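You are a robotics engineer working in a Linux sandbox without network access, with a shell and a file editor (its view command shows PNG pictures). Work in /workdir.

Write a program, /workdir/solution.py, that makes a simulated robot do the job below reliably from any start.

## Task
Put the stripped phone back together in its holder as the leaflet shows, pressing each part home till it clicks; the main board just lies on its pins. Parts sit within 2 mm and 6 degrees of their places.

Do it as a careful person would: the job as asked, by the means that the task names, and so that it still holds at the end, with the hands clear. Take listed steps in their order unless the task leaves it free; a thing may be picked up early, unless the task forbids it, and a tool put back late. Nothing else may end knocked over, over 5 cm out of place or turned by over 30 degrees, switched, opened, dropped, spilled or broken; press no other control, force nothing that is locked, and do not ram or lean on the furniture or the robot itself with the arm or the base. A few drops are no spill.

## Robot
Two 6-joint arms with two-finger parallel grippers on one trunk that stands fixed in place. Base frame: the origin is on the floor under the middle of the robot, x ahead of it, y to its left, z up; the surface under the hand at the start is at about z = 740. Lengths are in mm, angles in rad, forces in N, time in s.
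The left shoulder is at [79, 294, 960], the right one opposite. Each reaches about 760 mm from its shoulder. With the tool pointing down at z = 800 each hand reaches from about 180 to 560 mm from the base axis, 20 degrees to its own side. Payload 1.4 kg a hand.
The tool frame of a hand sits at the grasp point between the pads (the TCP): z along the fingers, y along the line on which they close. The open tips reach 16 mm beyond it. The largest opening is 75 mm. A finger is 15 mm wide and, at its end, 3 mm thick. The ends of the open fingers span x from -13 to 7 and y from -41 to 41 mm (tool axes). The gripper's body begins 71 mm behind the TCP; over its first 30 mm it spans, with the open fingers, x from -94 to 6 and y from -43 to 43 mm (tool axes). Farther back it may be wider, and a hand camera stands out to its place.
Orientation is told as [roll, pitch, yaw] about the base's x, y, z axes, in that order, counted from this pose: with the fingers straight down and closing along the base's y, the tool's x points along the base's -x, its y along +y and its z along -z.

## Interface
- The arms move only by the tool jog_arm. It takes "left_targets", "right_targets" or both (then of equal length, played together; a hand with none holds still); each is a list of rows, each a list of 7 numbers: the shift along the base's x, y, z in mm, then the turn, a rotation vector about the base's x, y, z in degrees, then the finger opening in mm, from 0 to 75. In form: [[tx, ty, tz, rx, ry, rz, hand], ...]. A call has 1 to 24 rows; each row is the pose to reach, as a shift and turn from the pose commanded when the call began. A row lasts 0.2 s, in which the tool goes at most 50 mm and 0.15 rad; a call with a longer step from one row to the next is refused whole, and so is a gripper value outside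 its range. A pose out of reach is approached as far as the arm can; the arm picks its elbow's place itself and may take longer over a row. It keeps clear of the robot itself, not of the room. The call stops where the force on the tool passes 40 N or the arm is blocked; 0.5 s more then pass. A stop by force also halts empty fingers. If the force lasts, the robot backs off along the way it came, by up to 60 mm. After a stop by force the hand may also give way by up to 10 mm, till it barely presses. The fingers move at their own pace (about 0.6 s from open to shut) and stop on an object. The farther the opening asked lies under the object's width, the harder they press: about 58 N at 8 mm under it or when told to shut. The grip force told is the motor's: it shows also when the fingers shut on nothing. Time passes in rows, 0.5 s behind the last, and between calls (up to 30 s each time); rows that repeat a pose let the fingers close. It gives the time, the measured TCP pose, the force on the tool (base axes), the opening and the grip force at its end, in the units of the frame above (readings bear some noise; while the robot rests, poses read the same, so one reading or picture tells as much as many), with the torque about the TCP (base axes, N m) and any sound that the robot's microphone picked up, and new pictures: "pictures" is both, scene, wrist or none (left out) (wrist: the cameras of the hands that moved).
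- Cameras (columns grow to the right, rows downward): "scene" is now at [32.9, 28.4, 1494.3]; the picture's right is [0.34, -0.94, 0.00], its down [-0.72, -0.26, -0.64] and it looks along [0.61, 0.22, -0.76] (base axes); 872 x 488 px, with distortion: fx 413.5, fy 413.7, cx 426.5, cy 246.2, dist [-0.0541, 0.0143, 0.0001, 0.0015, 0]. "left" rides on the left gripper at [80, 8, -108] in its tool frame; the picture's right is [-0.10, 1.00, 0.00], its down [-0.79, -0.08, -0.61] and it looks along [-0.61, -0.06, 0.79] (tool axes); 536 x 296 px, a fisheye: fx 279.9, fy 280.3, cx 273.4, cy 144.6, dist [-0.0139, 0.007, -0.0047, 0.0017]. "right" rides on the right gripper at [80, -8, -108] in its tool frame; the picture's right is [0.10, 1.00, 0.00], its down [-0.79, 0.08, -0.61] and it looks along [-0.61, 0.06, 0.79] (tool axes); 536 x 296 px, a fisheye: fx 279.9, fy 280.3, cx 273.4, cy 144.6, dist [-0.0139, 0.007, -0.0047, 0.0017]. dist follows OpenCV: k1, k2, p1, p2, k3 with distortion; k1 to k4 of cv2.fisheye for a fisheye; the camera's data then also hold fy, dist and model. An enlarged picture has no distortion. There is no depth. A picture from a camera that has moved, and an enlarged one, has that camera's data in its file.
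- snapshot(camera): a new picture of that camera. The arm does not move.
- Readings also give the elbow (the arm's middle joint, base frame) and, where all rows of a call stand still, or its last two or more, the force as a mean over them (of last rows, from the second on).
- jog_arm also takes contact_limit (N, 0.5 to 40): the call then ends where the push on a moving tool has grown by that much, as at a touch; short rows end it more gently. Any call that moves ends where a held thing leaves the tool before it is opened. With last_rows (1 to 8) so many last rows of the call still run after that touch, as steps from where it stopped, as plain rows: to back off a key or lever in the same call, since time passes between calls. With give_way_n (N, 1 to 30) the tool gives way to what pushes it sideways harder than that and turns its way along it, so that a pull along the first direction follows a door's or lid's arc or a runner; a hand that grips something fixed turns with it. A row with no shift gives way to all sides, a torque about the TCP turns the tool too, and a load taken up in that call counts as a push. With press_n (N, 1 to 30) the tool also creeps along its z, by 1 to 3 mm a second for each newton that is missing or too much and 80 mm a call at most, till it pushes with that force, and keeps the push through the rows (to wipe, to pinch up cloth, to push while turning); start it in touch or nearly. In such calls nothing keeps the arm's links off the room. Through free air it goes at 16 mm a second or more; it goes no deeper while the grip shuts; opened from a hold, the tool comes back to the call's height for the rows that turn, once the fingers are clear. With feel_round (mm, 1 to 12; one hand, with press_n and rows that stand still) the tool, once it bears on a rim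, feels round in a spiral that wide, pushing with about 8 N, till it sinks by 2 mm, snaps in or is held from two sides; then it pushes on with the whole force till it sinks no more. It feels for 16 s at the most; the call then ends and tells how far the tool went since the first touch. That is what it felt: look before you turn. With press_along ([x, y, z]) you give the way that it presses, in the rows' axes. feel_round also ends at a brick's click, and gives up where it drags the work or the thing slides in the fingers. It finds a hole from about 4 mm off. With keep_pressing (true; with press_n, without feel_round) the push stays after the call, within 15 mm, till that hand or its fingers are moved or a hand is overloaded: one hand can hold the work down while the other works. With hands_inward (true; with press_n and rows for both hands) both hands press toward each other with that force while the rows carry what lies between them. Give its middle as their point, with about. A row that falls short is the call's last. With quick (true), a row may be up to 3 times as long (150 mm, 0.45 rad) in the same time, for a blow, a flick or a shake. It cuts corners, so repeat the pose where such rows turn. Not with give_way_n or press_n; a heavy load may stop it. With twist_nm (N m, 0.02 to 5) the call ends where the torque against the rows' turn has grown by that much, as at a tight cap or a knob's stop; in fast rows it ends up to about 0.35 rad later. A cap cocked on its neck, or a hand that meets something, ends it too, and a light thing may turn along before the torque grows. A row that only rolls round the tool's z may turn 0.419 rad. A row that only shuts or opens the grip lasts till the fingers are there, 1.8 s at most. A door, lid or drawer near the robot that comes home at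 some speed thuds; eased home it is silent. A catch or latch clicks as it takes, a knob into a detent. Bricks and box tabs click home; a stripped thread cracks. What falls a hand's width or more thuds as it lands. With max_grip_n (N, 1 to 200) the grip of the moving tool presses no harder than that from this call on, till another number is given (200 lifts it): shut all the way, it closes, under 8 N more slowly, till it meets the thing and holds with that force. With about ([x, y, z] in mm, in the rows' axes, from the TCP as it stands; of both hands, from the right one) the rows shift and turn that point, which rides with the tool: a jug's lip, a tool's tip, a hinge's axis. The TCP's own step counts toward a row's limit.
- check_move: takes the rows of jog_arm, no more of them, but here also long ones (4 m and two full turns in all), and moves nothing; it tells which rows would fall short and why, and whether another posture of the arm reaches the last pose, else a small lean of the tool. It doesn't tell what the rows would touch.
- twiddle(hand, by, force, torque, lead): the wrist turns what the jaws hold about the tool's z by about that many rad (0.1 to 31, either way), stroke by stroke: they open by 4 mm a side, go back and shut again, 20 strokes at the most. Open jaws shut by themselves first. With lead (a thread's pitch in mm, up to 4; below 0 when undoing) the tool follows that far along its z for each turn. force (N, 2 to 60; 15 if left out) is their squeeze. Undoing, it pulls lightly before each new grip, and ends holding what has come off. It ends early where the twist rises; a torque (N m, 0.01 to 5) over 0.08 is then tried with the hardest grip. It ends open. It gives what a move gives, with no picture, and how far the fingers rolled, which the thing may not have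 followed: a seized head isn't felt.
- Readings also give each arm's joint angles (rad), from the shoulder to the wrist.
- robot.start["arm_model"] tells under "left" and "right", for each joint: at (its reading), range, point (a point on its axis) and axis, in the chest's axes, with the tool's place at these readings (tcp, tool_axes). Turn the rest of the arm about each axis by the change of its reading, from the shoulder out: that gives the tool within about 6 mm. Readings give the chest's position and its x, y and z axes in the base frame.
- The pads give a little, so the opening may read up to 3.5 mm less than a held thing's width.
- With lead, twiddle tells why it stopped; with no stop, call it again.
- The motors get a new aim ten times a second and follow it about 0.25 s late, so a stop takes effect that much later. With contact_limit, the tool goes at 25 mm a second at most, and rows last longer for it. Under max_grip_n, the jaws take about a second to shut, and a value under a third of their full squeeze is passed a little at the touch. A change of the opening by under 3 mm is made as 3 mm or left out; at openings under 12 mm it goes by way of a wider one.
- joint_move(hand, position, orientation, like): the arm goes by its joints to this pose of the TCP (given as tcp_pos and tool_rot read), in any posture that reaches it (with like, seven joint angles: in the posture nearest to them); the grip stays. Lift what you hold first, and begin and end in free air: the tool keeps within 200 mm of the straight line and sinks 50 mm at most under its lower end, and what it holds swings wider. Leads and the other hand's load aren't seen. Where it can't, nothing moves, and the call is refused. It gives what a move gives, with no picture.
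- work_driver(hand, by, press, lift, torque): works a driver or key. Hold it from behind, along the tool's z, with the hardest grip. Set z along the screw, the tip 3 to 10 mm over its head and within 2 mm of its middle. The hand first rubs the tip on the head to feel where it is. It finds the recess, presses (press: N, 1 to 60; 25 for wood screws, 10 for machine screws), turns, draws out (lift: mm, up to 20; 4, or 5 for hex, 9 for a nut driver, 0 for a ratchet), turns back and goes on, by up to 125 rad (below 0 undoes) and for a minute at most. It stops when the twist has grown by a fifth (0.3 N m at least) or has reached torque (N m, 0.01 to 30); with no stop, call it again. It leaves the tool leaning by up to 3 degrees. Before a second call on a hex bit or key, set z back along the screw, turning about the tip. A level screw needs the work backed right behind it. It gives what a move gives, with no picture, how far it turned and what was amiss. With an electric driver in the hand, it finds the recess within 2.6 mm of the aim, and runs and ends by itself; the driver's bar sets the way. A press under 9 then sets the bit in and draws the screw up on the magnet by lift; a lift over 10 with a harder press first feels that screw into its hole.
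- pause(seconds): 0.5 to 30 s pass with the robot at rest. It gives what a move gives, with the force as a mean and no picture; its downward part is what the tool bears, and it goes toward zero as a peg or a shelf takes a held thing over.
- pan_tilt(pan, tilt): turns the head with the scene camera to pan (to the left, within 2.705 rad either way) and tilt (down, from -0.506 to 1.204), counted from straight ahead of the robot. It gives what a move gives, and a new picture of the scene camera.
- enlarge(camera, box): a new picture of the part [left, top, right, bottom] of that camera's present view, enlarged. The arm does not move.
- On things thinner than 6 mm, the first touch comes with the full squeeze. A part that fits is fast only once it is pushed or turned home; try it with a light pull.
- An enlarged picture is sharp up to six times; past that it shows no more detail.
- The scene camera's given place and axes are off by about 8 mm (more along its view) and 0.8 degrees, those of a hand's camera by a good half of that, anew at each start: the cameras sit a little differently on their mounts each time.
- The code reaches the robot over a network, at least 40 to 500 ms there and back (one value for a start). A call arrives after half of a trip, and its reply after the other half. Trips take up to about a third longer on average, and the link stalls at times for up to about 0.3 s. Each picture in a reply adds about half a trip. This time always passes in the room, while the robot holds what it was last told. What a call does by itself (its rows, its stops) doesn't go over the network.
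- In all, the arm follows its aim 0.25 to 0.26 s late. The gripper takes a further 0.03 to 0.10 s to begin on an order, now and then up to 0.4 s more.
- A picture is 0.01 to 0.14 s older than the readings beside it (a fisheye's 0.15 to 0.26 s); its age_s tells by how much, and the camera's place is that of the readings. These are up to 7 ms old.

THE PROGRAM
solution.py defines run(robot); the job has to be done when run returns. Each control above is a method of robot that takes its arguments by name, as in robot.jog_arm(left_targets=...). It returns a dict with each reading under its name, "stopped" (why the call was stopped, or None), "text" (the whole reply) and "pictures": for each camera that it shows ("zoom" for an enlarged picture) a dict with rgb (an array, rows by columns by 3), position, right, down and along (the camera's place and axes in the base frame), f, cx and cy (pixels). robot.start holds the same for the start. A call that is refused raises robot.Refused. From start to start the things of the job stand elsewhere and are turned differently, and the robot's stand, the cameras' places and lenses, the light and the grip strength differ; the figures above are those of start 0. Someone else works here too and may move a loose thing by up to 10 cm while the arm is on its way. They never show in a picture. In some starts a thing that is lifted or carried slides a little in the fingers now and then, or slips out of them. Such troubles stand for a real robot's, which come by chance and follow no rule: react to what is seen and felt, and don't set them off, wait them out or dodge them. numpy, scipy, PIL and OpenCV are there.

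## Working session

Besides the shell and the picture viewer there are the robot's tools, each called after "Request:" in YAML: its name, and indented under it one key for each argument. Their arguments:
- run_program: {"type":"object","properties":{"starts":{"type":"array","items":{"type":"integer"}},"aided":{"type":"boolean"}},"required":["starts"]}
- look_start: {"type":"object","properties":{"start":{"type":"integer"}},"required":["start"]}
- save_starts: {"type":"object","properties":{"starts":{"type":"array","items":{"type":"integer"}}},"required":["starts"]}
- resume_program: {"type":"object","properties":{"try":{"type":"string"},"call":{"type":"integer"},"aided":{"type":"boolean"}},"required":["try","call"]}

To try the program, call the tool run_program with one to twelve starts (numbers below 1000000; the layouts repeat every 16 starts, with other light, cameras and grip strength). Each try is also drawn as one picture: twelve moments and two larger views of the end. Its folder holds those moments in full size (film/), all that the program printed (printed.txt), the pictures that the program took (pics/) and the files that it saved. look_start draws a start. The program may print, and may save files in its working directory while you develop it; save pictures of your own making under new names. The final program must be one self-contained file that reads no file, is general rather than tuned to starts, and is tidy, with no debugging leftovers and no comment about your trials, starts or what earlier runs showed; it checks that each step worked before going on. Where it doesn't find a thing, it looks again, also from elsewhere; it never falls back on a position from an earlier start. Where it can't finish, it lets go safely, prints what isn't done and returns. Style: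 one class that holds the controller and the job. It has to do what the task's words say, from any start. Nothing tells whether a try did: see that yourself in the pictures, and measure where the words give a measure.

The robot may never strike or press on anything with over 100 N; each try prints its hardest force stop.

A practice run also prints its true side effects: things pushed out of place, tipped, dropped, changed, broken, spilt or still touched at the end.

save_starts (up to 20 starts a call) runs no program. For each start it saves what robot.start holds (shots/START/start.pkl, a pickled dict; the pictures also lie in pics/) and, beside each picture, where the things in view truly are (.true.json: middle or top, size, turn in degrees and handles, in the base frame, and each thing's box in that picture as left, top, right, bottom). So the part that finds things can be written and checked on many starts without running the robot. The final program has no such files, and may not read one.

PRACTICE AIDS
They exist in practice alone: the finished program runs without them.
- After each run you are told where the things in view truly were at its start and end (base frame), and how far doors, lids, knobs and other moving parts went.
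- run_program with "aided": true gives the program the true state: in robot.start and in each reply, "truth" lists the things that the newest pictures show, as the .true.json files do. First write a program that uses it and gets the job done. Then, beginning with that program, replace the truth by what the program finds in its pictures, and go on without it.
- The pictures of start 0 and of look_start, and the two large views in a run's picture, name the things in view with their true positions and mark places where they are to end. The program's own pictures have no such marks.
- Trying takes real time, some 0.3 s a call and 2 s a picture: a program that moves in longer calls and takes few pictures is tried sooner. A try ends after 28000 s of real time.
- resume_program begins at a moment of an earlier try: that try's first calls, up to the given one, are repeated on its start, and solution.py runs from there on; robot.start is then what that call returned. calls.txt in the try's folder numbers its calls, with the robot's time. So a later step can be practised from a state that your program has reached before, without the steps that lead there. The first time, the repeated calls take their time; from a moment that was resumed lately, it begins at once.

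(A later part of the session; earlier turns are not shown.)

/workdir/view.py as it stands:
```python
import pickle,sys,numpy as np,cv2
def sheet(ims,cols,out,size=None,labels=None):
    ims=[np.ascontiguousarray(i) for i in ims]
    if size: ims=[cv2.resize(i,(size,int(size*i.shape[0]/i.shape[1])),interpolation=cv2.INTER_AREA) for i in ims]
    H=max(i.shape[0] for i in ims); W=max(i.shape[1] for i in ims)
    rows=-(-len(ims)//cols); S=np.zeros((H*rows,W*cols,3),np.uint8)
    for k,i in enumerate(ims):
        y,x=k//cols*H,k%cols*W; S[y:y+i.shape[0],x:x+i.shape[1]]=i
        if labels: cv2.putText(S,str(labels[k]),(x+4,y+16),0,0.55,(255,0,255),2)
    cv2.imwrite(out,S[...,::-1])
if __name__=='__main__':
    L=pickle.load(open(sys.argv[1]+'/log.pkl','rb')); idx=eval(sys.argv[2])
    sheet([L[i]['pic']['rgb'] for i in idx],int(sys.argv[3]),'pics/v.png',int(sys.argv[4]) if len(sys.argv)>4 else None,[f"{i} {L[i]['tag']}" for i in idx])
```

```bash
cd /workdir && cat geo.py && cat pg.py && cat fm.py && cat fm3.py && cat e3.py
```

```text
import numpy as np, cv2
from scipy.spatial import ConvexHull
from scipy.spatial.transform import Rotation as Ro

def rot(v): return Ro.from_rotvec(v).as_matrix()
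def pose(R=np.eye(3), t=(0,0,0)):
    T=np.eye(4); T[:3,:3]=R; T[:3,3]=t; return T
def apply(T,P): return P@T[:3,:3].T+T[:3,3]
inv=np.linalg.inv
def rect(x,y,w,h): return np.array([[x-w/2,y-h/2],[x+w/2,y-h/2],[x+w/2,y+h/2],[x-w/2,y+h/2]],float)
def disc(x,y,r,n=16):
    a=np.arange(n)*2*np.pi/n; return np.c_[x+r*np.cos(a),y+r*np.sin(a)]
def ring(o,z): return np.c_[o,np.full(len(o),float(z))]
def prism(o,z0,z1): return np.r_[ring(o,z0),ring(o,z1)]
def walls(x,y,w,h,section):
    rings=np.array([ring(rect(x,y,w+2*d,h+2*d),z) for d,z in section])
    return [rings[:,[k,(k+1)%4]].reshape(-1,3) for k in range(4)]
def hull(V):
    H=ConvexHull(V); planes=[]; faces=[]
    for eq in H.equations:
        if not any(np.abs(eq-p).max()<1e-5 for p in planes): planes.append(eq)
    planes=np.array(planes); on=np.abs(V@planes[:,:3].T+planes[:,3])<1e-5
    shared=on.astype(int)@on.T.astype(int)
    return planes,np.argwhere(np.triu(shared>=2,1))
def build(solids):
    V=[];E=[];PL=[];first=[];mat=[];own=[];n=0;m=0
    for k,(v,c) in enumerate(solids):
        p,e=hull(v); V.append(v);E.append(e+n);PL.append(p);first.append(m);mat.append(c);own+= [k]*len(e);n+=len(v);m+=len(p)
    return dict(V=np.vstack(V),E=np.vstack(E),PL=np.vstack(PL),first=np.array(first),mat=mat,own=np.array(own))
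def cast(M,o,D):
    PL=M['PL'].astype(np.float32); den=D.astype(np.float32)@PL[:,:3].T; den[np.abs(den)<1e-9]=1e-9
    t=-(PL[:,:3]@o.astype(np.float32)+PL[:,3])/den
    tin=np.maximum.reduceat(np.where(den<0,t,-1e9),M['first'],axis=1); tout=np.minimum.reduceat(np.where(den>0,t,1e9),M['first'],axis=1)
    tin[(tin>tout)|(tin<0)]=np.inf
    k=tin.argmin(1); return tin[np.arange(len(k)),k],k
# photogrammetry with a parametric model
import pickle,sys,json
from geo import *
from view import sheet
from scipy.optimize import least_squares
from scipy.ndimage import map_coordinates
np.set_printoptions(precision=2,suppress=True,linewidth=200)
FILTER=[lambda m0,m1,P,dz,o:True]
def camT(p): return pose(np.array([p['right'],p['down'],p['along']]).T,p['position'])
def proj(p,T,P):
    Q=apply(T,P); return Q[:,:2]/Q[:,2:]*p['f']+[p['cx'],p['cy']]
def samples(M,p,T,step=8,alledges=False,skip=('finger',)):
    """T: object in camera"""
    A,B=M['V'][M['E'][:,0]],M['V'][M['E'][:,1]]
    a,b=proj(p,T,A),proj(p,T,B); ln=np.linalg.norm(a-b,axis=1); n=np.minimum((ln/step).astype(int),400)
    e=np.repeat(np.arange(len(n)),n); s=(np.arange(len(e))-np.repeat(np.cumsum(n)-n,n)+.5)/n[e]
    P=A[e]+(B-A)[e]*s[:,None]; u=proj(p,T,P); N=((b-a)/np.maximum(ln,1e-9)[:,None])[e][:,::-1]*[1,-1]
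    H,W=p['rgb'].shape[:2]; z=apply(T,P)[:,2]; ok=(u>4).all(1)&(u[:,0]<W-5)&(u[:,1]<H-5)&(z>20)
    e,s,P,u,N,z=e[ok],s[ok],P[ok],u[ok],N[ok],z[ok]
    Ti=inv(T); res=[]
    for sg in (-1,1):
        D=np.c_[(u+sg*0.4*N-[p['cx'],p['cy']])/p['f'],np.ones(len(u))]@Ti[:3,:3].T
        res.append(cast(M,Ti[:3,3],D))
    mats=np.array(M['mat']+['bg']); (t0,k0),(t1,k1)=res
    k0=np.where(np.isfinite(t0),k0,-1);k1=np.where(np.isfinite(t1),k1,-1)
    vis=((k0==M['own'][e])&(np.abs(t0-z)<0.8))|((k1==M['own'][e])&(np.abs(t1-z)<0.8))
    vis&=np.minimum(t0,t1)>z-0.8
    m0,m1=mats[k0],mats[k1]
    ok=vis&(((m0!=m1)&FILTER[0](m0,m1,P,np.minimum(np.abs(t0-t1),99),Ti[:3,3]))|alledges)&~np.isin(m0,skip)&~np.isin(m1,skip)
    return dict(e=e[ok],s=s[ok],P=P[ok],u=u[ok],N=N[ok],m0=m0[ok],m1=m1[ok])
COL=dict(dark=(60,60,62),metal=(170,172,175),mat=(165,152,125),bg=(165,152,125),orange=(215,130,40),pink=(215,150,170),blue=(45,85,175),green=(20,100,60),gold=(180,135,40),white=(215,212,205),cover=(205,105,50),yellow=(225,190,60),gray=(90,90,95),steel=(170,172,175))
F=np.array([[1/3,1/3,1/3],[1,0,-1],[-.5,1,-.5]])
def weights(m0,m1):
    d=np.array([np.array(COL[b])-COL[a] for a,b in zip(m0,m1)],float).reshape(-1,3)@F.T
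    sd=np.where(((m0=='metal')|(m1=='metal'))[:,None],[60,12,8.],[30,12,8.])
    w=d/sd**2; w/=np.maximum((w*d).sum(1),1e-9)[:,None]; return w@F
def measure(p,S,rng):
    img=p.setdefault('sm',cv2.GaussianBlur(p['rgb'].astype(np.float32),(0,0),0.8))
    o=np.arange(-rng-1,rng+1.01,0.5); X=(S['u'][:,None]+o[None,:,None]*S['N'][:,None]).astype(np.float32); Tn=(S['N'][:,::-1]*[1,-1]).astype(np.float32)[:,None]
    I=sum(cv2.remap(img,(X+k*Tn)[...,0],(X+k*Tn)[...,1],cv2.INTER_CUBIC,borderMode=cv2.BORDER_REPLICATE) for k in(-2,0,2))/3
    w=weights(S['m0'],S['m1']); free=~w.any(1)|(S['m0']=='steel')|(S['m1']=='steel'); w[free]=1/150; g=np.einsum('nkc,nc->nk',I,w); g=g[:,2:]-g[:,:-2]; o=o[1:-1]; g[free]=np.abs(g[free])
    k=(g*np.exp(-0.5*(o/rng)**2))[:,1:-1].argmax(1)+1; i=np.arange(len(k))
    for _ in range(2): k=np.clip(k+np.where(g[i,k+1]>g[i,k],1,np.where(g[i,k-1]>g[i,k],-1,0)),1,len(o)-2)
    a,b,c=g[i,k-1],g[i,k],g[i,k+1]; ok=(b>=a)&(b>=c)&(b>0.05)
    return o[k]+0.25*(a-c)/np.minimum(a-2*b+c,-1e-9),ok,b
def dpose(T,x,c=np.zeros(3)):
    R=rot(x[3:]); return T@pose(R,x[:3]+c-R@c)
def overlay(p,S,scale=1.5,g=0.7):
    a=cv2.resize((255*(p['rgb']/255.)**g).astype(np.uint8),None,fx=scale,fy=scale,interpolation=cv2.INTER_CUBIC)
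    for u in S['u']: cv2.circle(a,tuple(np.round(((u+.5)*scale-.5)*16).astype(int)),14,(0,255,0),-1,cv2.LINE_AA,4)
    return a
def bundle(make,par,free,pics,Ts,groups,ranges,extra=None,step=8,psig=1.0):
    """pics[i] seen with Ts[groups[i]]"""
    par=dict(par); p0=dict(par)
    for rng in ranges:
        M=build(make(par)); V0=M['V']; dV=[]
        for k in free: dV.append((np.vstack([v for v,_ in make({**par,k:par[k]+.01})])-V0)/.01)
        dV=np.array(dV).reshape(len(free),len(V0),3); rows=[];res=[]
        for p,g in zip(pics,groups):
            T=p.get('off',np.eye(4))@Ts[g]; S=samples(M if extra is None else build(make(par)+extra(p,T)),p,T,step)
            if not len(S['u']): continue
            d,ok,b=measure(p,S,rng); Q=apply(T,S['P']); N=S['N']
            gq=np.c_[N,-(N*Q[:,:2]).sum(1)/Q[:,2]]*(p['f']/Q[:,2:]); go=gq@T[:3,:3]
            J=np.zeros((len(d),len(free)+6*len(Ts)),np.float32)
            if free:
                Ee=M['E'][S['e']]; dP=dV[:,Ee[:,0]]*(1-S['s'])[None,:,None]+dV[:,Ee[:,1]]*S['s'][None,:,None]
                J[:,:len(free)]=np.einsum('knc,nc->nk',dP,go)
            J[:,len(free)+6*g:len(free)+6*g+6]=np.c_[go,np.cross(S['P'],go)]
            rows.append(J[ok]);res.append(d[ok])
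        J=np.vstack(rows).astype(float);r=np.concatenate(res); pr=np.r_[np.full(len(free),1/psig**2),np.tile([.01]*3+[100]*3,len(Ts))]
        x0=np.r_[[p0[k]-par[k] for k in free],np.zeros(6*len(Ts))]; x=np.zeros(J.shape[1])
        for it in range(8):
            w=1/(1+((r-J@x)/max(0.5,rng/4))**2); Hh=J.T@(J*w[:,None])+np.diag(pr); x=np.linalg.solve(Hh,J.T@(w*r)+pr*x0)
        for k,v in zip(free,x): par[k]+=v
        for g in range(len(Ts)): Ts[g]=dpose(Ts[g],x[len(free)+6*g:][:6])
        print('rng',rng,'n',len(r),'med',np.median(np.abs(r-J@x)).round(3))
    sd=np.sqrt(np.diag(inv(Hh)))
    print(', '.join(f'{k}={par[k]:.2f}({s:.2f})' for k,s in zip(free,sd)))
    return par,Ts
def coarse(M,p,T,rng=40):
    best=None; img=cv2.GaussianBlur(p['rgb'].astype(np.float32),(0,0),2); gx=cv2.Sobel(img,-1,1,0)/8; gy=cv2.Sobel(img,-1,0,1)/8
    S=samples(M,p,T); w=weights(S['m0'],S['m1']); sh=np.mgrid[-rng:rng+1:2,-rng:rng+1:2].reshape(2,-1).T
    c=S['u'].mean(0)
    for sc in (0.97,1,1.03,1.06):
      for a in (-.04,-.02,0,.02,.04):
        u=(S['u']-c)@rot([0,0,a])[:2,:2].T*sc+c; X=np.round(u[::3][None]+sh[:,None]).astype(int); X=np.clip(X,0,[img.shape[1]-1,img.shape[0]-1])
        v=(np.einsum('snc,nc->sn',gx[X[...,1],X[...,0]],w[::3])*S['N'][::3,0]+np.einsum('snc,nc->sn',gy[X[...,1],X[...,0]],w[::3])*S['N'][::3,1])
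        v=np.clip(v,-.02,.06).mean(1); k=v.argmax()
        if best is None or v[k]>best[0]: best=(v[k],u+sh[k])
    K=np.array([[p['f'],0,p['cx']],[0,p['f'],p['cy']],[0,0,1]])
    r=least_squares(lambda x:np.r_[(proj(p,dpose(T,x),S['P'])-best[1]).ravel(),x[3:]*300],np.zeros(6))
    return dpose(T,r.x)
import glob
def loadrun(run):
    L=pickle.load(open(run+'/log.pkl','rb')); F=sorted(glob.glob(run+'/pics/*_zoom.png'),key=lambda f:int(f.split('/')[-1].split('_')[0]))
    for l in L:
        if 'n' in l: l['file']=F[l['n']]
    return L
def loadpic(f):
    p={k:(np.array(v) if isinstance(v,list) else v) for k,v in json.load(open(f[:-4]+'.json')).items()}; p['rgb']=cv2.imread(f)[...,::-1].copy(); return p
from pg import *
par=dict(zb=10,zf=30,zc=28,cw=30,cy0=64.5,cy1=76.5,zbody=24,bw=58,bl=128,rw=51,rl=122,rt=2,rh=4,rc=1,rch=2,
 wh=4,wt=1.4,wc=1.1,wv=2,bh=3,bv=1.5,
 camx=-14,camy=52,camw=18.6,camh=16.6,earx=13.4,eary=54.7,earw=20.6,earh=11.6,batx=0,baty=-10.3,batw=44.6,bath=52.6,
 motx=-17.5,moty=-53,motw=12.6,moth=12.6,portx=-0.5,porty=-52,portw=16.6,porth=15.6,spkx=17,spky=-51,spkw=14.6,spkh=17.6,
 pinkx=0,pinky=30,pinkw=11.5,pinkh=12,pinkz=2,
 scamy=46.3,scamw=13,seary=51.4,searw=15,sbaty=13.2,sbatw=19,sporty=-46.5,sportw=11,sspky=-44.5,sspkw=9,sh=3)
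def frame(q):
    S=[(prism(rect(0,0,100,164),0,q['zb']),'dark'),(prism(rect(0,0,q['bw'],q['bl']),q['zbody'],q['zf']-.05),'dark'),(prism(rect(0,0,q['rw'],q['rl']),q['zbody'],q['zf']),'metal')]
    z=q['zf']
    for s in(-1,1): S.append((prism(rect(0,s*(q['cy0']+q['cy1'])/2,q['cw'],q['cy1']-q['cy0']),q['zb'],q['zc']),'metal'))
    S+=[(v,'dark') for v in walls(0,0,q['rw'],q['rl'],[(0,z),(0,z+q['rh']),(q['rt']-q['rc'],z+q['rh']),(q['rt'],z+q['rh']-q['rch']),(q['rt'],z)])]
    for n in ['cam','ear','bat','mot','port','spk']:
        h,v=(q['bh'],q['bv']) if n=='bat' else (q['wh'],q['wv'])
        S+=[(w,'dark') for w in walls(q[n+'x'],q[n+'y'],q[n+'w'],q[n+'h'],[(0,z),(0,z+v),(q['wc'],z+h),(q['wt'],z+h),(q['wt'],z)])]
        if n!='mot': S.append((prism(rect(q[n+'x'],q['s'+n+'y'],q['s'+n+'w'],q['sh']),z,z+.1),'orange'))
    S.append((prism(rect(q['pinkx'],q['pinky'],q['pinkw'],q['pinkh']),z,z+q['pinkz']),'pink'))
    return S
def fingers(p,T,op=75):
    S=[]
    for s in(-1,1):
        V=np.array([[x,s*(op/2+y),z] for x,y,z in [(12,-3,20),(12,6,20),(-3,-3,20),(-3,6,20),(12,-3,-71),(-94,-3,-71),(12,30,-71),(-94,30,-71)]])
        S.append((apply(inv(T)@p['tool'],V),'finger'))
    return S
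def toolT(l):
    h=l['cam']; s=l['state']; return pose(Ro.from_euler('xyz',s[h+'_tool_rot']).as_matrix()@np.diag([-1.,1,-1]),s[h+'_tcp_pos'])
if __name__=='__main__':
    L=pickle.load(open('runs/005_start0/log.pkl','rb'))
    TF=pose(rot([0,0,-np.pi/2]),[530,-25,746]); wide=[0,5,10,24,29]; Ts=[]
    for l in L: l['pic']['tool']=inv(camT(l['pic']))@toolT(l)
    for i in wide:
        p=L[i]['pic']; T=inv(camT(p))@TF; Ts.append(coarse(build(frame(par)+fingers(p,T)),p,T))
    pics=[L[i]['pic'] for i in wide]
    par,Ts=bundle(frame,par,[],pics,Ts,range(5),[8,6,4],fingers)
    pickle.dump((par,Ts),open('fm0.pkl','wb'))
    sheet([overlay(p,samples(build(frame(par)+fingers(p,T)),p,T,5),1.2) for p,T in zip(pics,Ts)],3,'pics/v.png')
from fm import *
import fm
L=pickle.load(open('runs/005_start0/log.pkl','rb'))
par,Ts=pickle.load(open('fm1.pkl','rb')); wide=[0,5,10,24,29]
for l in L: l['pic']['tool']=inv(camT(l['pic']))@toolT(l)
par.update(camx=-15,camy=52,camw=18.6,camh=16.6,earx=13,eary=54.5,earw=20.6,earh=11.6,batx=0,baty=-13,batw=44.8,bath=52.8,motx=-17.5,moty=-52,motw=12.6,moth=12.6,portx=0,porty=-52,portw=16.6,porth=15.6,spkx=17.5,spky=-51,spkw=14.6,spkh=17.6,pinkx=0,pinky=29,pinkw=12,pinkh=12,scamy=46.5,scamw=14,seary=51.5,searw=16,sbaty=10.8,sporty=-47,sspky=-45,cy0=64.4,cy1=76.4,wt=1.2,wc=.9,rh=3,rl=124,
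 blx=20,bly=30,blw=6,blh=19,blz=2,p1x=-20,p1y=35,p2x=20,p2y=26,pr=1.3,pz1=5.5,pz2=8,pr2=.4)
def frame2(q):
    S=frame(q); z=q['zf']
    for s in(-1,1): S.append((prism(rect(s*q['blx'],q['bly'],q['blw'],q['blh']),z,z+q['blz']),'steel'))
    for k in '12':
        x,y=q['p'+k+'x'],q['p'+k+'y']; S.append((np.r_[prism(disc(x,y,q['pr']),z+q['blz'],z+q['pz1']),ring(disc(x,y,q['pr2']),z+q['pz2'])],'gray'))
    return S
pics=[L[i]['pic'] for i in wide]
for k,p in enumerate(pics): Ts[k]=coarse(build(frame(par)+fingers(p,Ts[k])),p,Ts[k],8)
par,Ts=bundle(frame,par,[],pics,Ts,range(5),[4,3,3],fingers,step=5)
allp=[];grp=[]
for g,i in enumerate(wide):
    for k in range(5):
        p=L[i+k]['pic']; p['off']=inv(camT(p))@camT(L[i]['pic']); allp.append(p); grp.append(g)
par,Ts=bundle(frame2,par,['zb','zf','zc','cw','cy0','cy1','rw','rl','wh','bh','rh','blx','bly','blw','blh','blz','p1x','p1y','p2x','p2y','pz1','pz2','pinkz'],allp,Ts,grp,[10,8,8,6,4],fingers)
free=[k for k in par if k not in ['bw','bl','zbody','rt','rc','rch','wv','bv','wc','pr2']]
par,Ts=bundle(frame2,par,free,allp,Ts,grp,[6,4,3,3],fingers)
pickle.dump((par,Ts),open('fm2.pkl','wb'))
ims=[]
for k in [1,2,3,6,18,19]:
    p=allp[k]; T=p['off']@Ts[grp[k]]; ims.append(overlay(p,samples(build(frame2(par)+fingers(p,T)),p,T,9,True),1.2))
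sheet(ims,3,'pics/v.png')
for T,i in zip(Ts,wide):
    W=camT(L[i]['pic'])@T; print(W[:3,3],np.degrees(Ro.from_matrix(W[:3,:3]@rot([0,0,np.pi/2])).as_rotvec()))
def run(robot):
    D=Dev(robot); h='right'
    D.go('left',[300,330,960],tool(0,0))
    D.go(h,[450,-120,920],tool(-90,-28))
    W=[163,20,383,240]
    for p,y,l in [((540,-25,835),-90,-30),((500,-25,835),-90,-30),((470,-25,835),-90,-28),((500,5,845),-80,-20),((520,-60,850),-90,-45),((490,-25,850),-60,0),((490,-25,860),0,20),((540,-25,850),0,30),((500,-25,830),0,20),((470,-25,850),60,20),((500,-15,840),90,25),((470,-25,870),0,10),((450,-25,850),-90,-20)]:
        try: D.go(h,p,tool(y,l),hold=3)
        except AssertionError as e: print('skip',e); continue
        D.zoom(h,W,'geo'); D.play(h,[D.qc[h]]*2,2); D.zoom(h,W,'geo'); D.play(h,[D.qc[h]]*2,75)
    D.go(h,(510,-25,840),tool(-90,-28),hold=3)
    for j,d in enumerate([.001,.001,.0015,.003,.003,.004]):
        k=0
        for sg,n in [(1,14),(-1,28),(1,24)]:
            for i in range(n):
                q=D.qc[h].copy(); q[j]+=sg*d; D.play(h,[q]); k+=1
                if k%3==0: D.zoom(h,[193,50,353,210],f'j{j}')
                else: D.note(h,f'j{j}')
        q=D.qc[h].copy(); q[j]-=10*d; D.play(h,[q])
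    D.save()
```

View /workdir/start0/pics/000_scene.png

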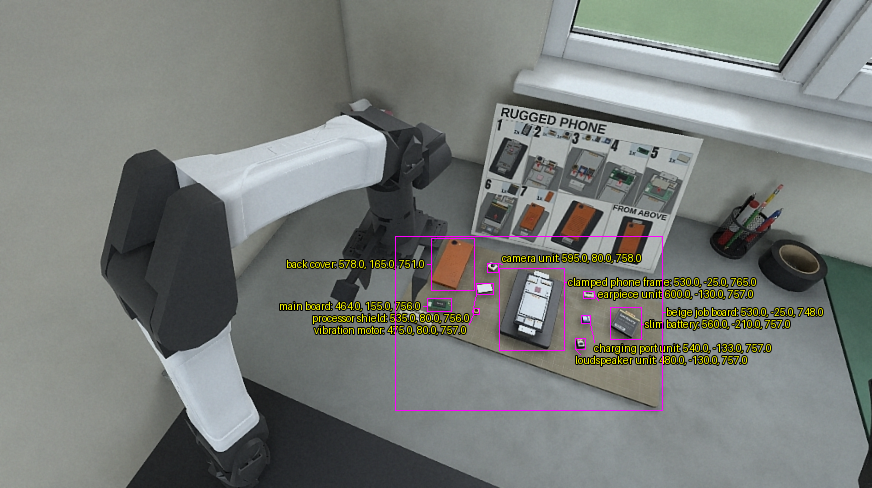

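```bash
cd /workdir && cat view.py fm5.py plot.py && python3 -c "
import pickle,numpy as np
from view import sheet
L=pickle.load(open('runs/005_start0/log.pkl','rb'))
print([(i,l['tag']) for i,l in enumerate(L)])
sheet([L[i]['pic']['rgb'] for i in [15,16,17,18,19,20,21,22,23,34,35,36]],4,'pics/v.png')
sheet([L[i]['pic']['rgb'] for i in [37,38,39,40,43,44,45,46,47,48,49,50]],4,'pics/v2.png')
"
```

```text
import pickle,sys,numpy as np,cv2
def sheet(ims,cols,out,size=None,labels=None):
    ims=[np.ascontiguousarray(i) for i in ims]
    if size: ims=[cv2.resize(i,(size,int(size*i.shape[0]/i.shape[1])),interpolation=cv2.INTER_AREA) for i in ims]
    H=max(i.shape[0] for i in ims); W=max(i.shape[1] for i in ims)
    rows=-(-len(ims)//cols); S=np.zeros((H*rows,W*cols,3),np.uint8)
    for k,i in enumerate(ims):
        y,x=k//cols*H,k%cols*W; S[y:y+i.shape[0],x:x+i.shape[1]]=i
        if labels: cv2.putText(S,str(labels[k]),(x+4,y+16),0,0.55,(255,0,255),2)
    cv2.imwrite(out,S[...,::-1])
if __name__=='__main__':
    L=pickle.load(open(sys.argv[1]+'/log.pkl','rb')); idx=eval(sys.argv[2])
    sheet([L[i]['pic']['rgb'] for i in idx],int(sys.argv[3]),'pics/v.png',int(sys.argv[4]) if len(sys.argv)>4 else None,[f"{i} {L[i]['tag']}" for i in idx])
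from fm import *
import pg
par,_=pickle.load(open('fm3.pkl','rb'))
exec(open('fm3.py').read().split("def frame2")[1].split("pics=")[0].join(["def frame2",""]))
par.update(camx=-15,camy=52,camw=18.6,camh=16.6,earx=13,eary=54.5,scamy=46.3,seary=51.3,pinky=28.7,rl=124,rh=2.8)
def has(m0,m1,*n): return np.isin(m0,n)|np.isin(m1,n)
def steep(P,o): d=o-P; return d[:,2]/np.linalg.norm(d,axis=1)>0.9
def junction(m0,m1,P,dz,o): return (dz<0.5)&~has(m0,m1,'orange')&~steep(P,o)&((np.abs(P[:,2]-par['zf'])<0.45)|(P[:,2]<0.1)|(has(m0,m1,'metal')&(P[:,2]<14)))
pg.FILTER[0]=lambda m0,m1,P,dz,o:~junction(m0,m1,P,dz,o)
TF=pose(rot([0,0,-np.pi/2]),[530,-25,746])
fing=lambda p,T:fingers(p,T,p['op'])
if __name__=='__main__':
    pics=[];Ts=[]
    for run in ['runs/006_start0','runs/006_start3']:
        for l in loadrun(run):
            if l['tag']!='geo': continue
            p=loadpic(l['file']); p['tool']=inv(camT(p))@toolT(l); p['op']=l['state']['right_opening']; p['q']=l['q']
            T=inv(camT(p))@TF; T=coarse(build(frame(par)+fing(p,T)),p,T,50); T=coarse(build(frame(par)+fing(p,T)),p,T,6)
            pics.append(p);Ts.append(T)
    p2,Ts=bundle(frame2,par,[],pics,Ts,range(len(Ts)),[6,4,4,3],fing,step=6)
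    free=[k for k in par if k not in ['bw','bl','zbody','rt','rc','rch','wv','bv','wc','pr2']]
    p2,Ts=bundle(frame2,par,free,pics,Ts,range(len(Ts)),[3,3,3,2],fing,step=6); par.update(p2)
    pickle.dump((par,Ts),open('fm5.pkl','wb'))
    for T,p in zip(Ts,pics):
        W=camT(p)@T; print(p['q'],W[:3,3]-[530,-25,746],np.degrees(Ro.from_matrix(W[:3,:3]@rot([0,0,np.pi/2])).as_rotvec()))
import numpy as np,cv2
COLS=[(200,0,0),(0,140,0),(0,0,220),(200,120,0),(150,0,180),(0,150,150)]
def plot(series,title='',W=560,H=300,line=True):
    im=np.full((H,W,3),255,np.uint8); X=np.concatenate([s[0] for s in series]);Y=np.concatenate([s[1] for s in series])
    x0,x1,y0,y1=X.min(),X.max()+1e-9,Y.min(),Y.max()+1e-9
    f=lambda x,y:(int(45+(x-x0)/(x1-x0)*(W-55)),int(H-18-(y-y0)/(y1-y0)*(H-38)))
    for k in range(5):
        y=y0+(y1-y0)*k/4; cv2.line(im,f(x0,y),f(x1,y),(225,225,225)); cv2.putText(im,f'{y:.3g}',(0,f(x0,y)[1]+3),0,.38,(0,0,0))
        x=x0+(x1-x0)*k/4; cv2.putText(im,f'{x:.3g}',(f(x,y0)[0]-15,H-3),0,.38,(0,0,0))
    for (x,y),c in zip(series,COLS*5):
        P=[f(a,b) for a,b in zip(x,y)]
        for p in P: cv2.circle(im,p,2,c,-1)
        if line: cv2.polylines(im,[np.array(P)],False,c,1,cv2.LINE_AA)
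    cv2.putText(im,title,(50,13),0,.45,(0,0,0)); return im
[(0, 'Btop_w'), (1, 'Btop'), (2, 'Btop'), (3, 'Btop'), (4, 'Btop'), (5, 'Bmid_w'), (6, 'Bmid'), (7, 'Bmid'), (8, 'Bmid'), (9, 'Bmid'), (10, 'Blow_w'), (11, 'Blow'), (12, 'Blow'), (13, 'Blow'), (14, 'Blow'), (15, 'spk_w'), (16, 'spk'), (17, 'port_w'), (18, 'port'), (19, 'ear_w'), (20, 'ear'), (21, 'bat_w'), (22, 'bat'), (23, 'bat'), (24, 'Atop_w'), (25, 'Atop'), (26, 'Atop'), (27, 'Atop'), (28, 'Atop'), (29, 'Alow_w'), (30, 'Alow'), (31, 'Alow'), (32, 'Alow'), (33, 'Alow'), (34, 'Aspk_w'), (35, 'Aspk'), (36, 'Aport_w'), (37, 'Aport'), (38, 'Aear_w'), (39, 'Aear'), (40, 'fing_w'), (41, 'fing'), (42, 'fing'), (43, 'fing'), (44, 'fing'), (45, 'mot_w'), (46, 'mot'), (47, 'shield_w'), (48, 'shield'), (49, 'cam_w'), (50, 'cam'), (51, 'board_w'), (52, 'board'), (53, 'cover_w'), (54, 'cover'), (55, 'Amot_w'), (56, 'Amot'), (57, 'Ashield_w'), (58, 'Ashield'), (59, 'Acam_w'), (60, 'Acam'), (61, 'Aboard_w'), (62, 'Aboard'), (63, 'Acover_w'), (64, 'Acover')]
```

View /workdir/pics/v.png

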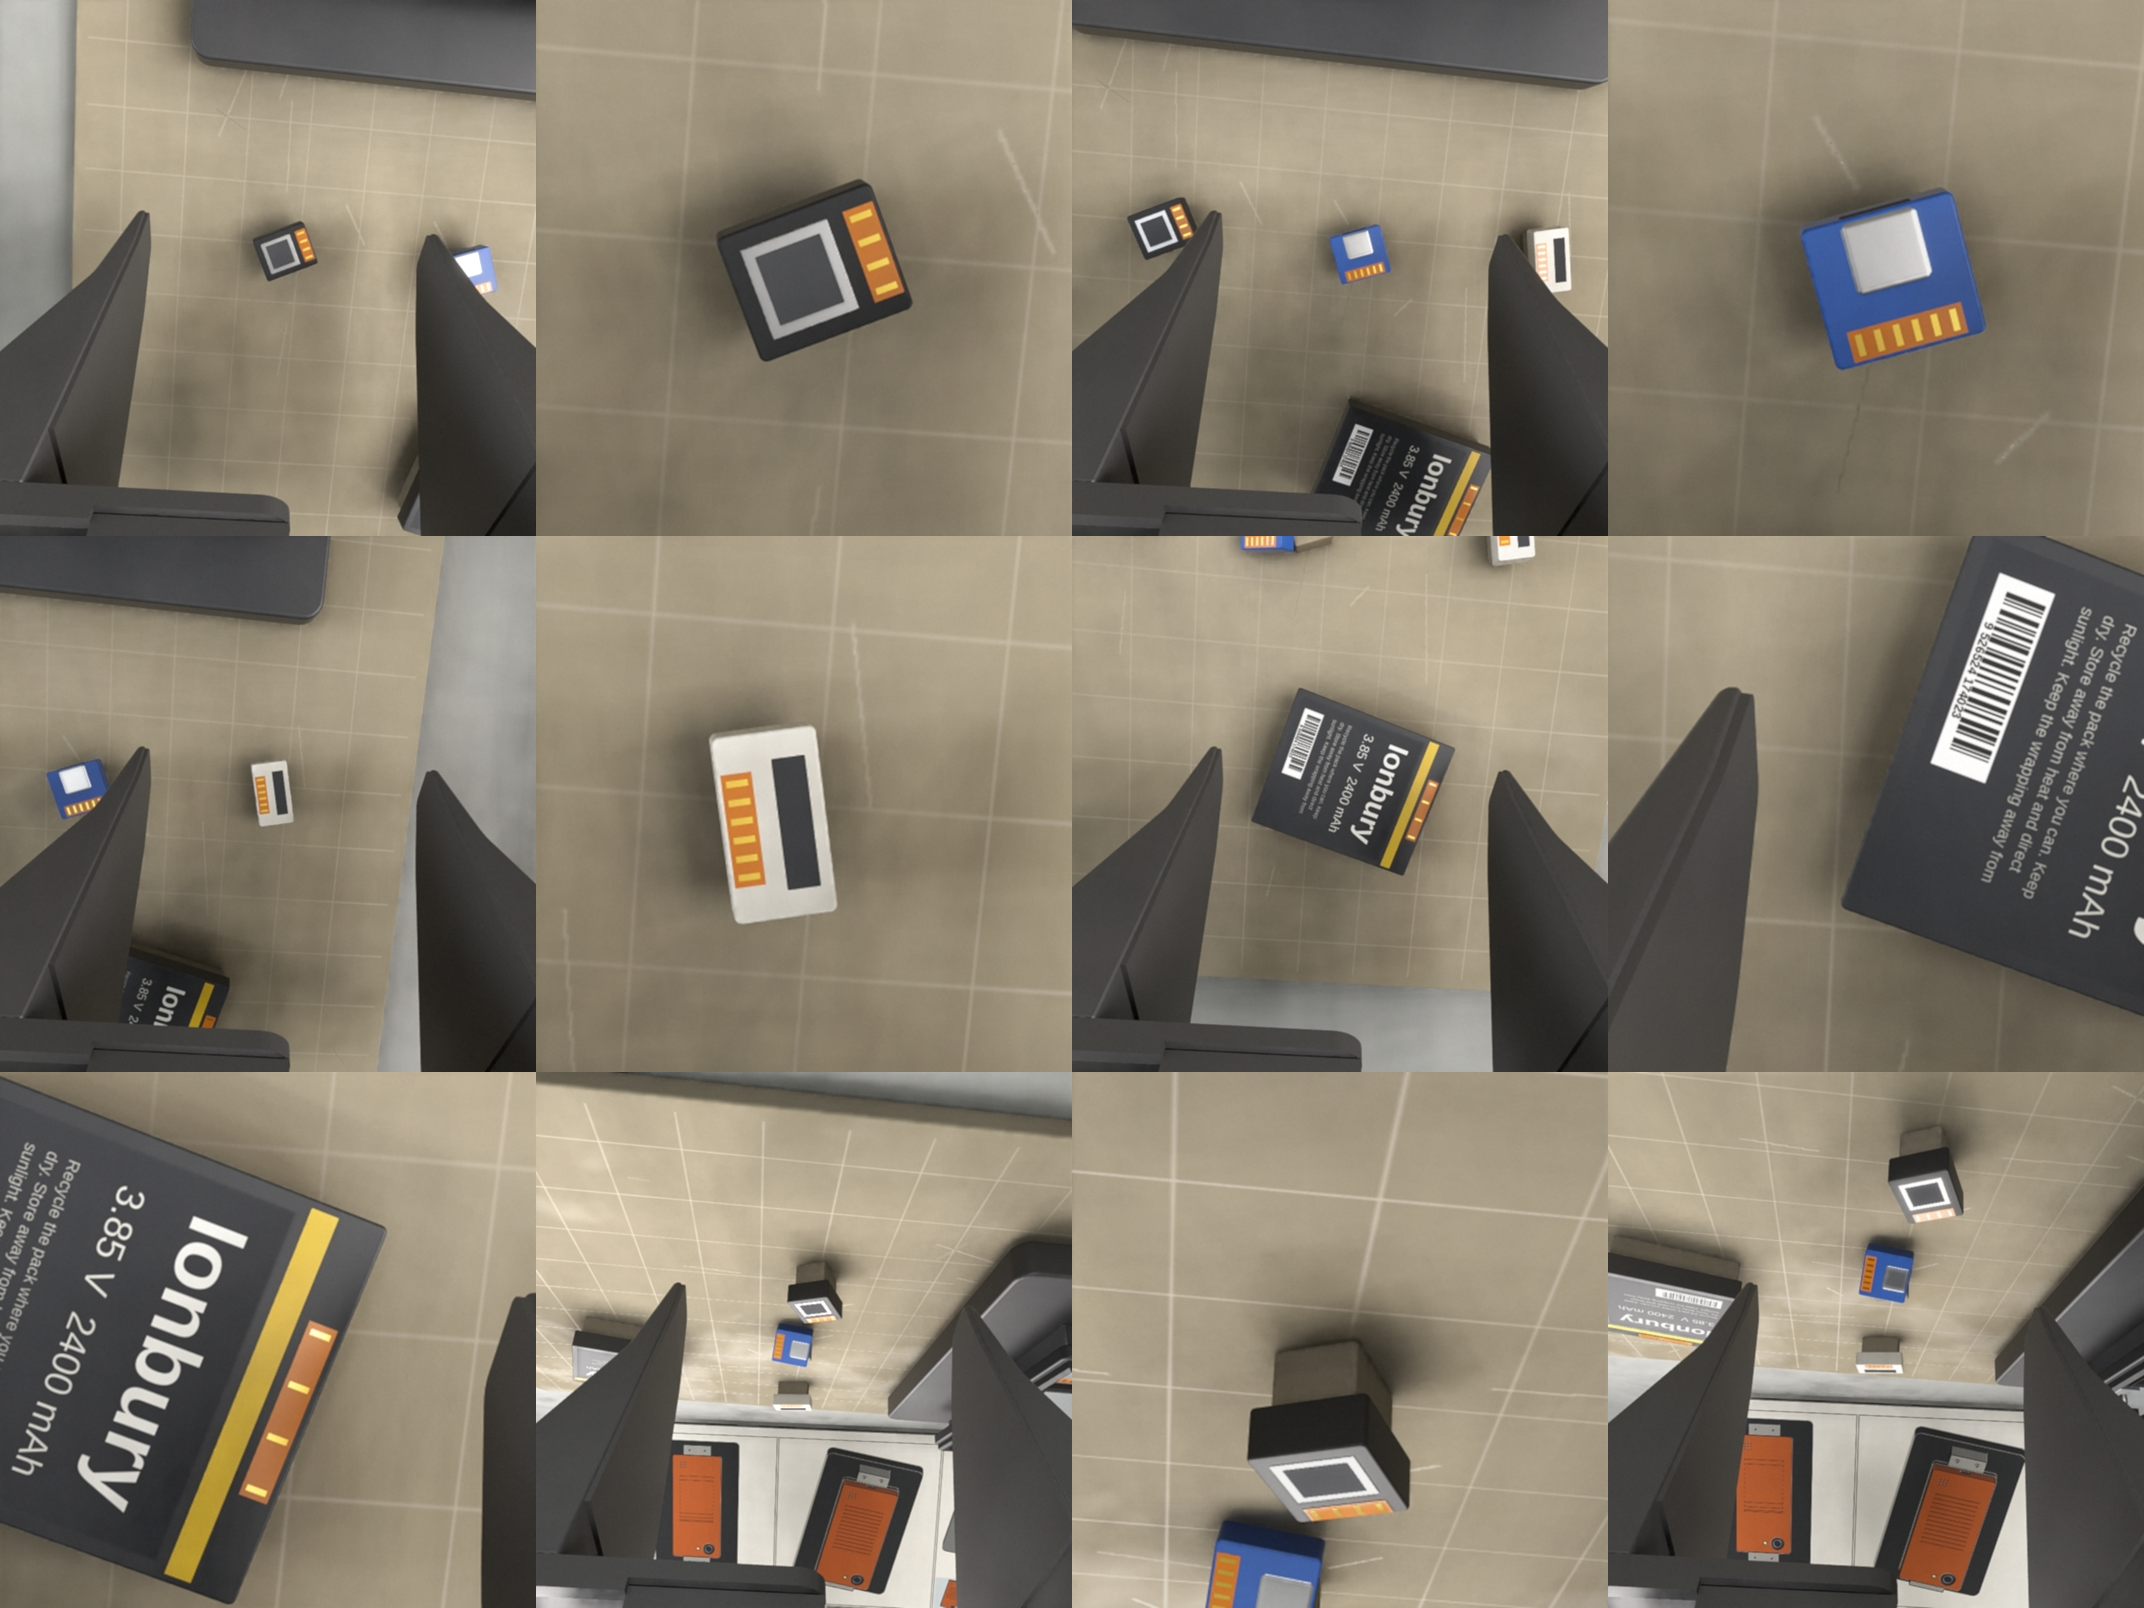

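View /workdir/pics/v2.png

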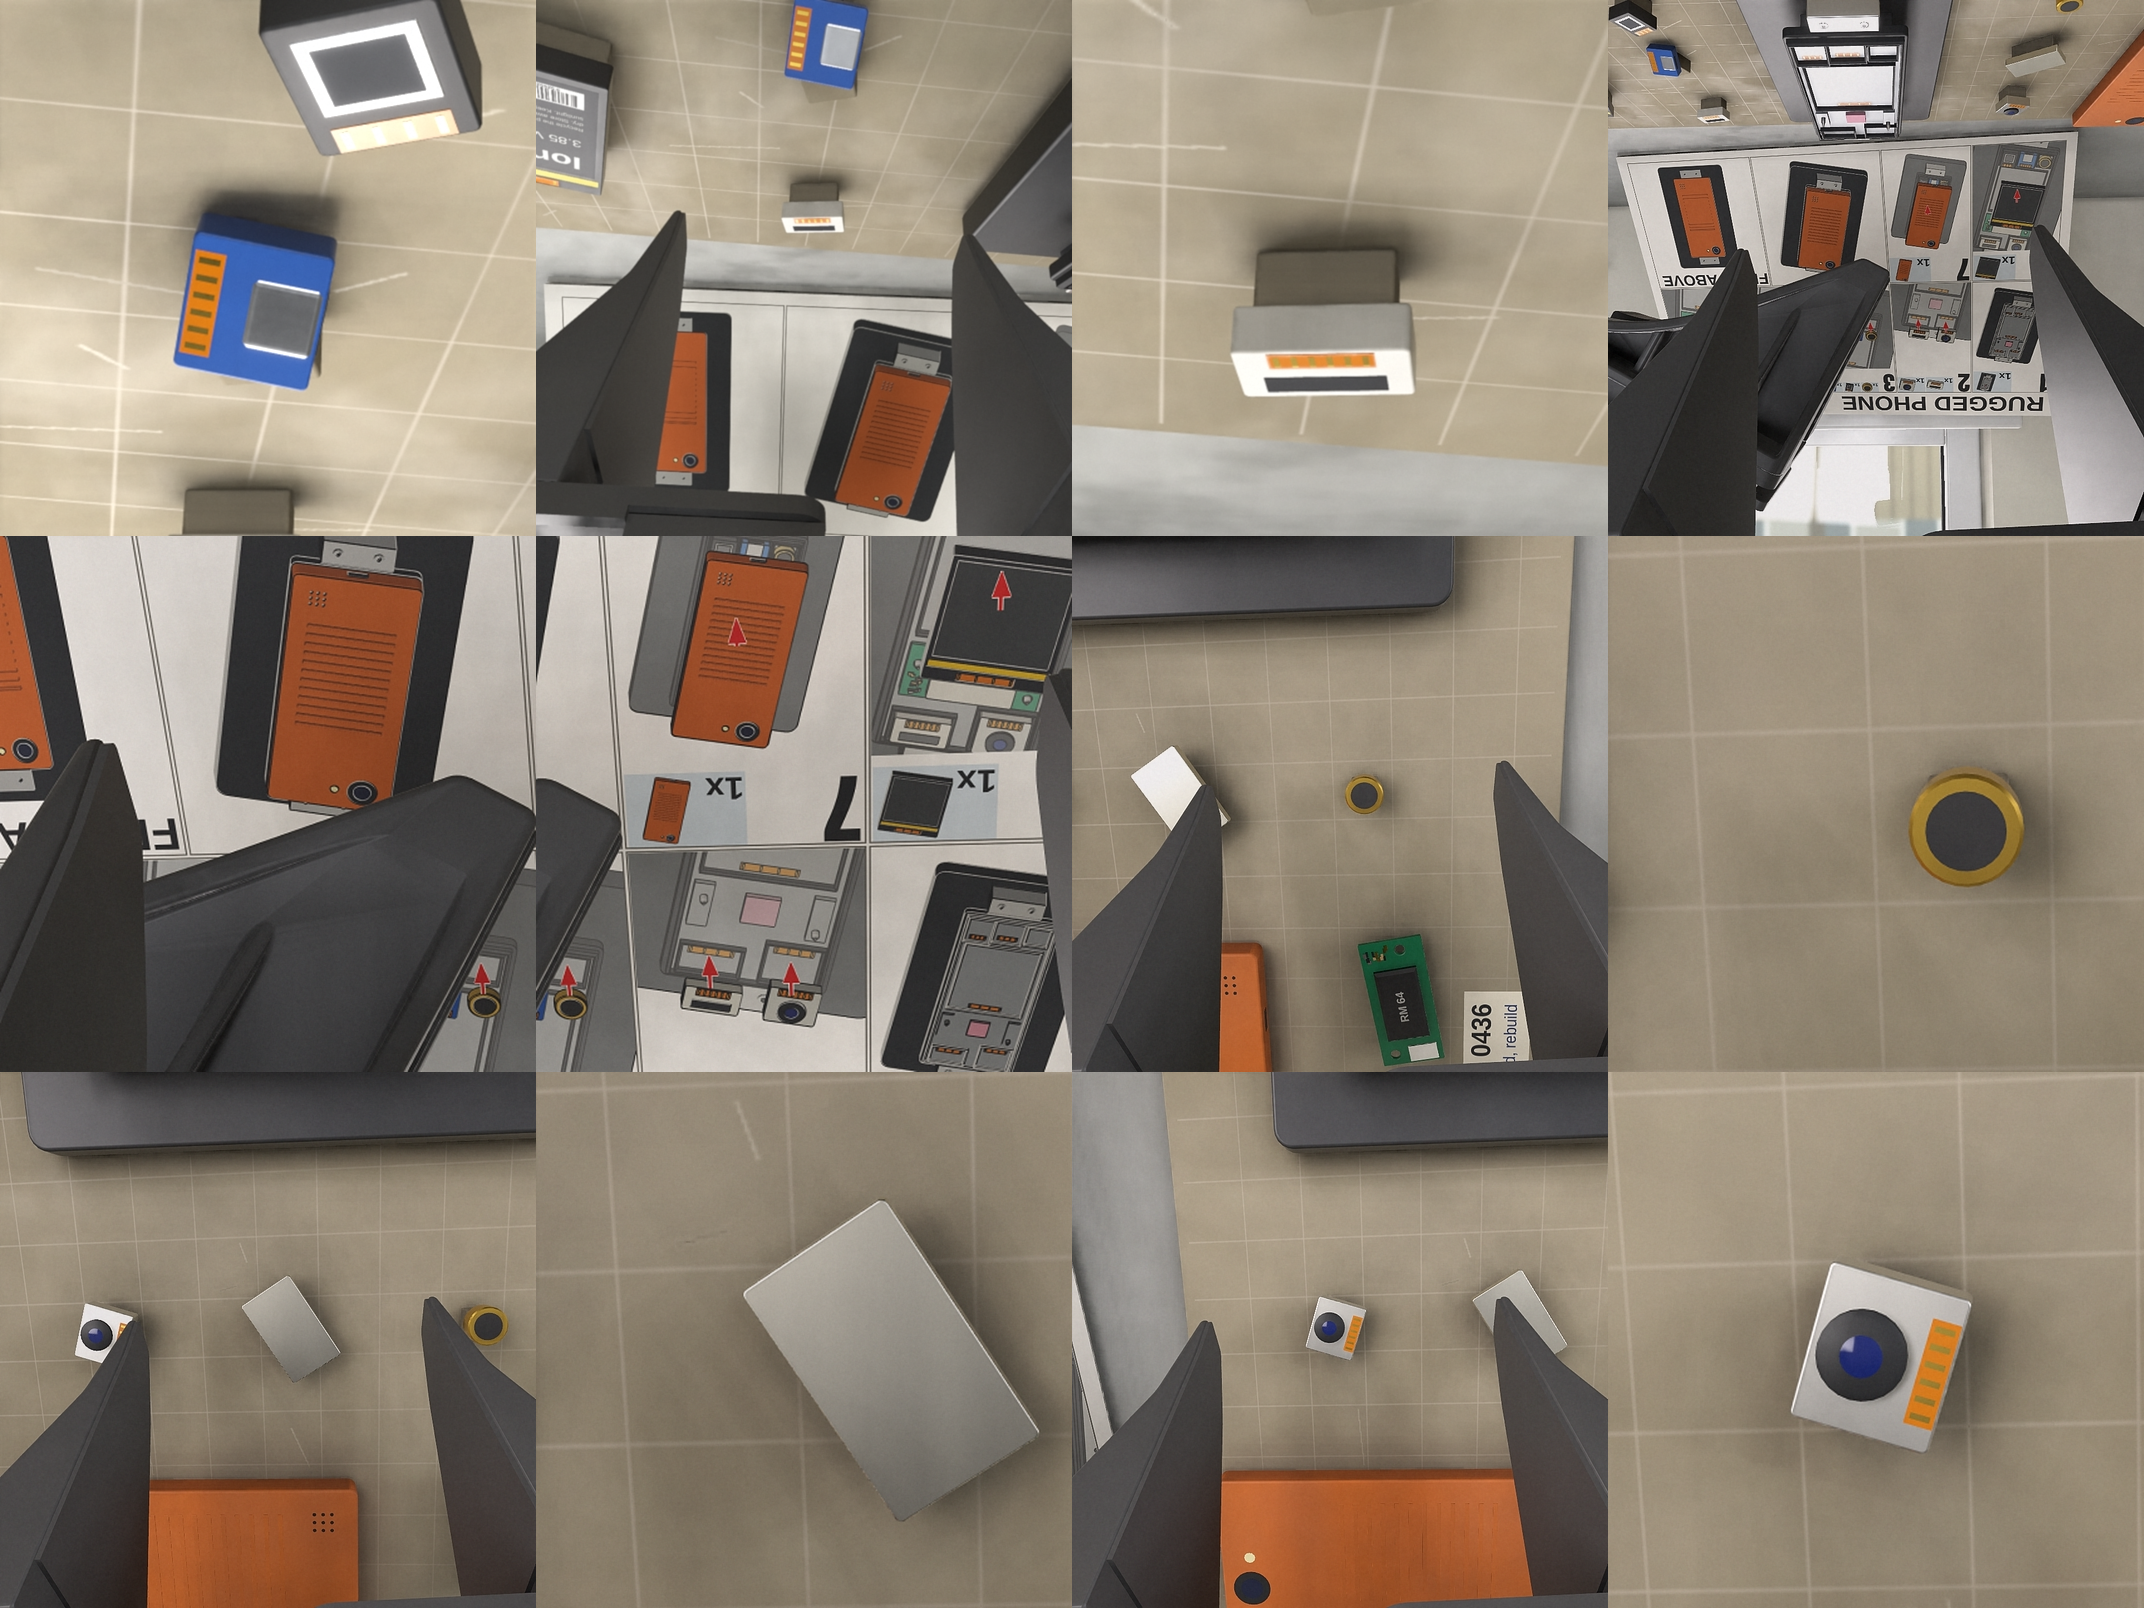

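```bash
cd /workdir && python3 -c "
import pickle,numpy as np
from view import sheet
L=pickle.load(open('runs/005_start0/log.pkl','rb'))
sheet([L[i]['pic']['rgb'] for i in [0,5,10,24,29,52,54,58,64]],3,'pics/v.png')
"; ls runs runs/006_start0 | head -40; cat runs/006_start0/calls.txt | head -20
```

```text
runs:
002_start0
003_start14
004_start0
005_start0
006_start0
006_start3

runs/006_start0:
calls.txt
film
film.png
log.pkl
pics
printed.txt
solution.py
1 2.2 s jog_arm
2 7.7 s jog_arm
3 11.3 s jog_arm
4 14.5 s jog_arm
5 14.6 s enlarge
6 16.0 s jog_arm
7 16.1 s enlarge
8 18.0 s jog_arm
9 20.4 s jog_arm
10 20.5 s enlarge
11 21.9 s jog_arm
12 22.0 s enlarge
13 23.9 s jog_arm
14 25.6 s jog_arm
15 25.7 s enlarge
16 27.2 s jog_arm
17 27.3 s enlarge
18 29.3 s jog_arm
19 32.7 s jog_arm
20 32.8 s enlarge
```

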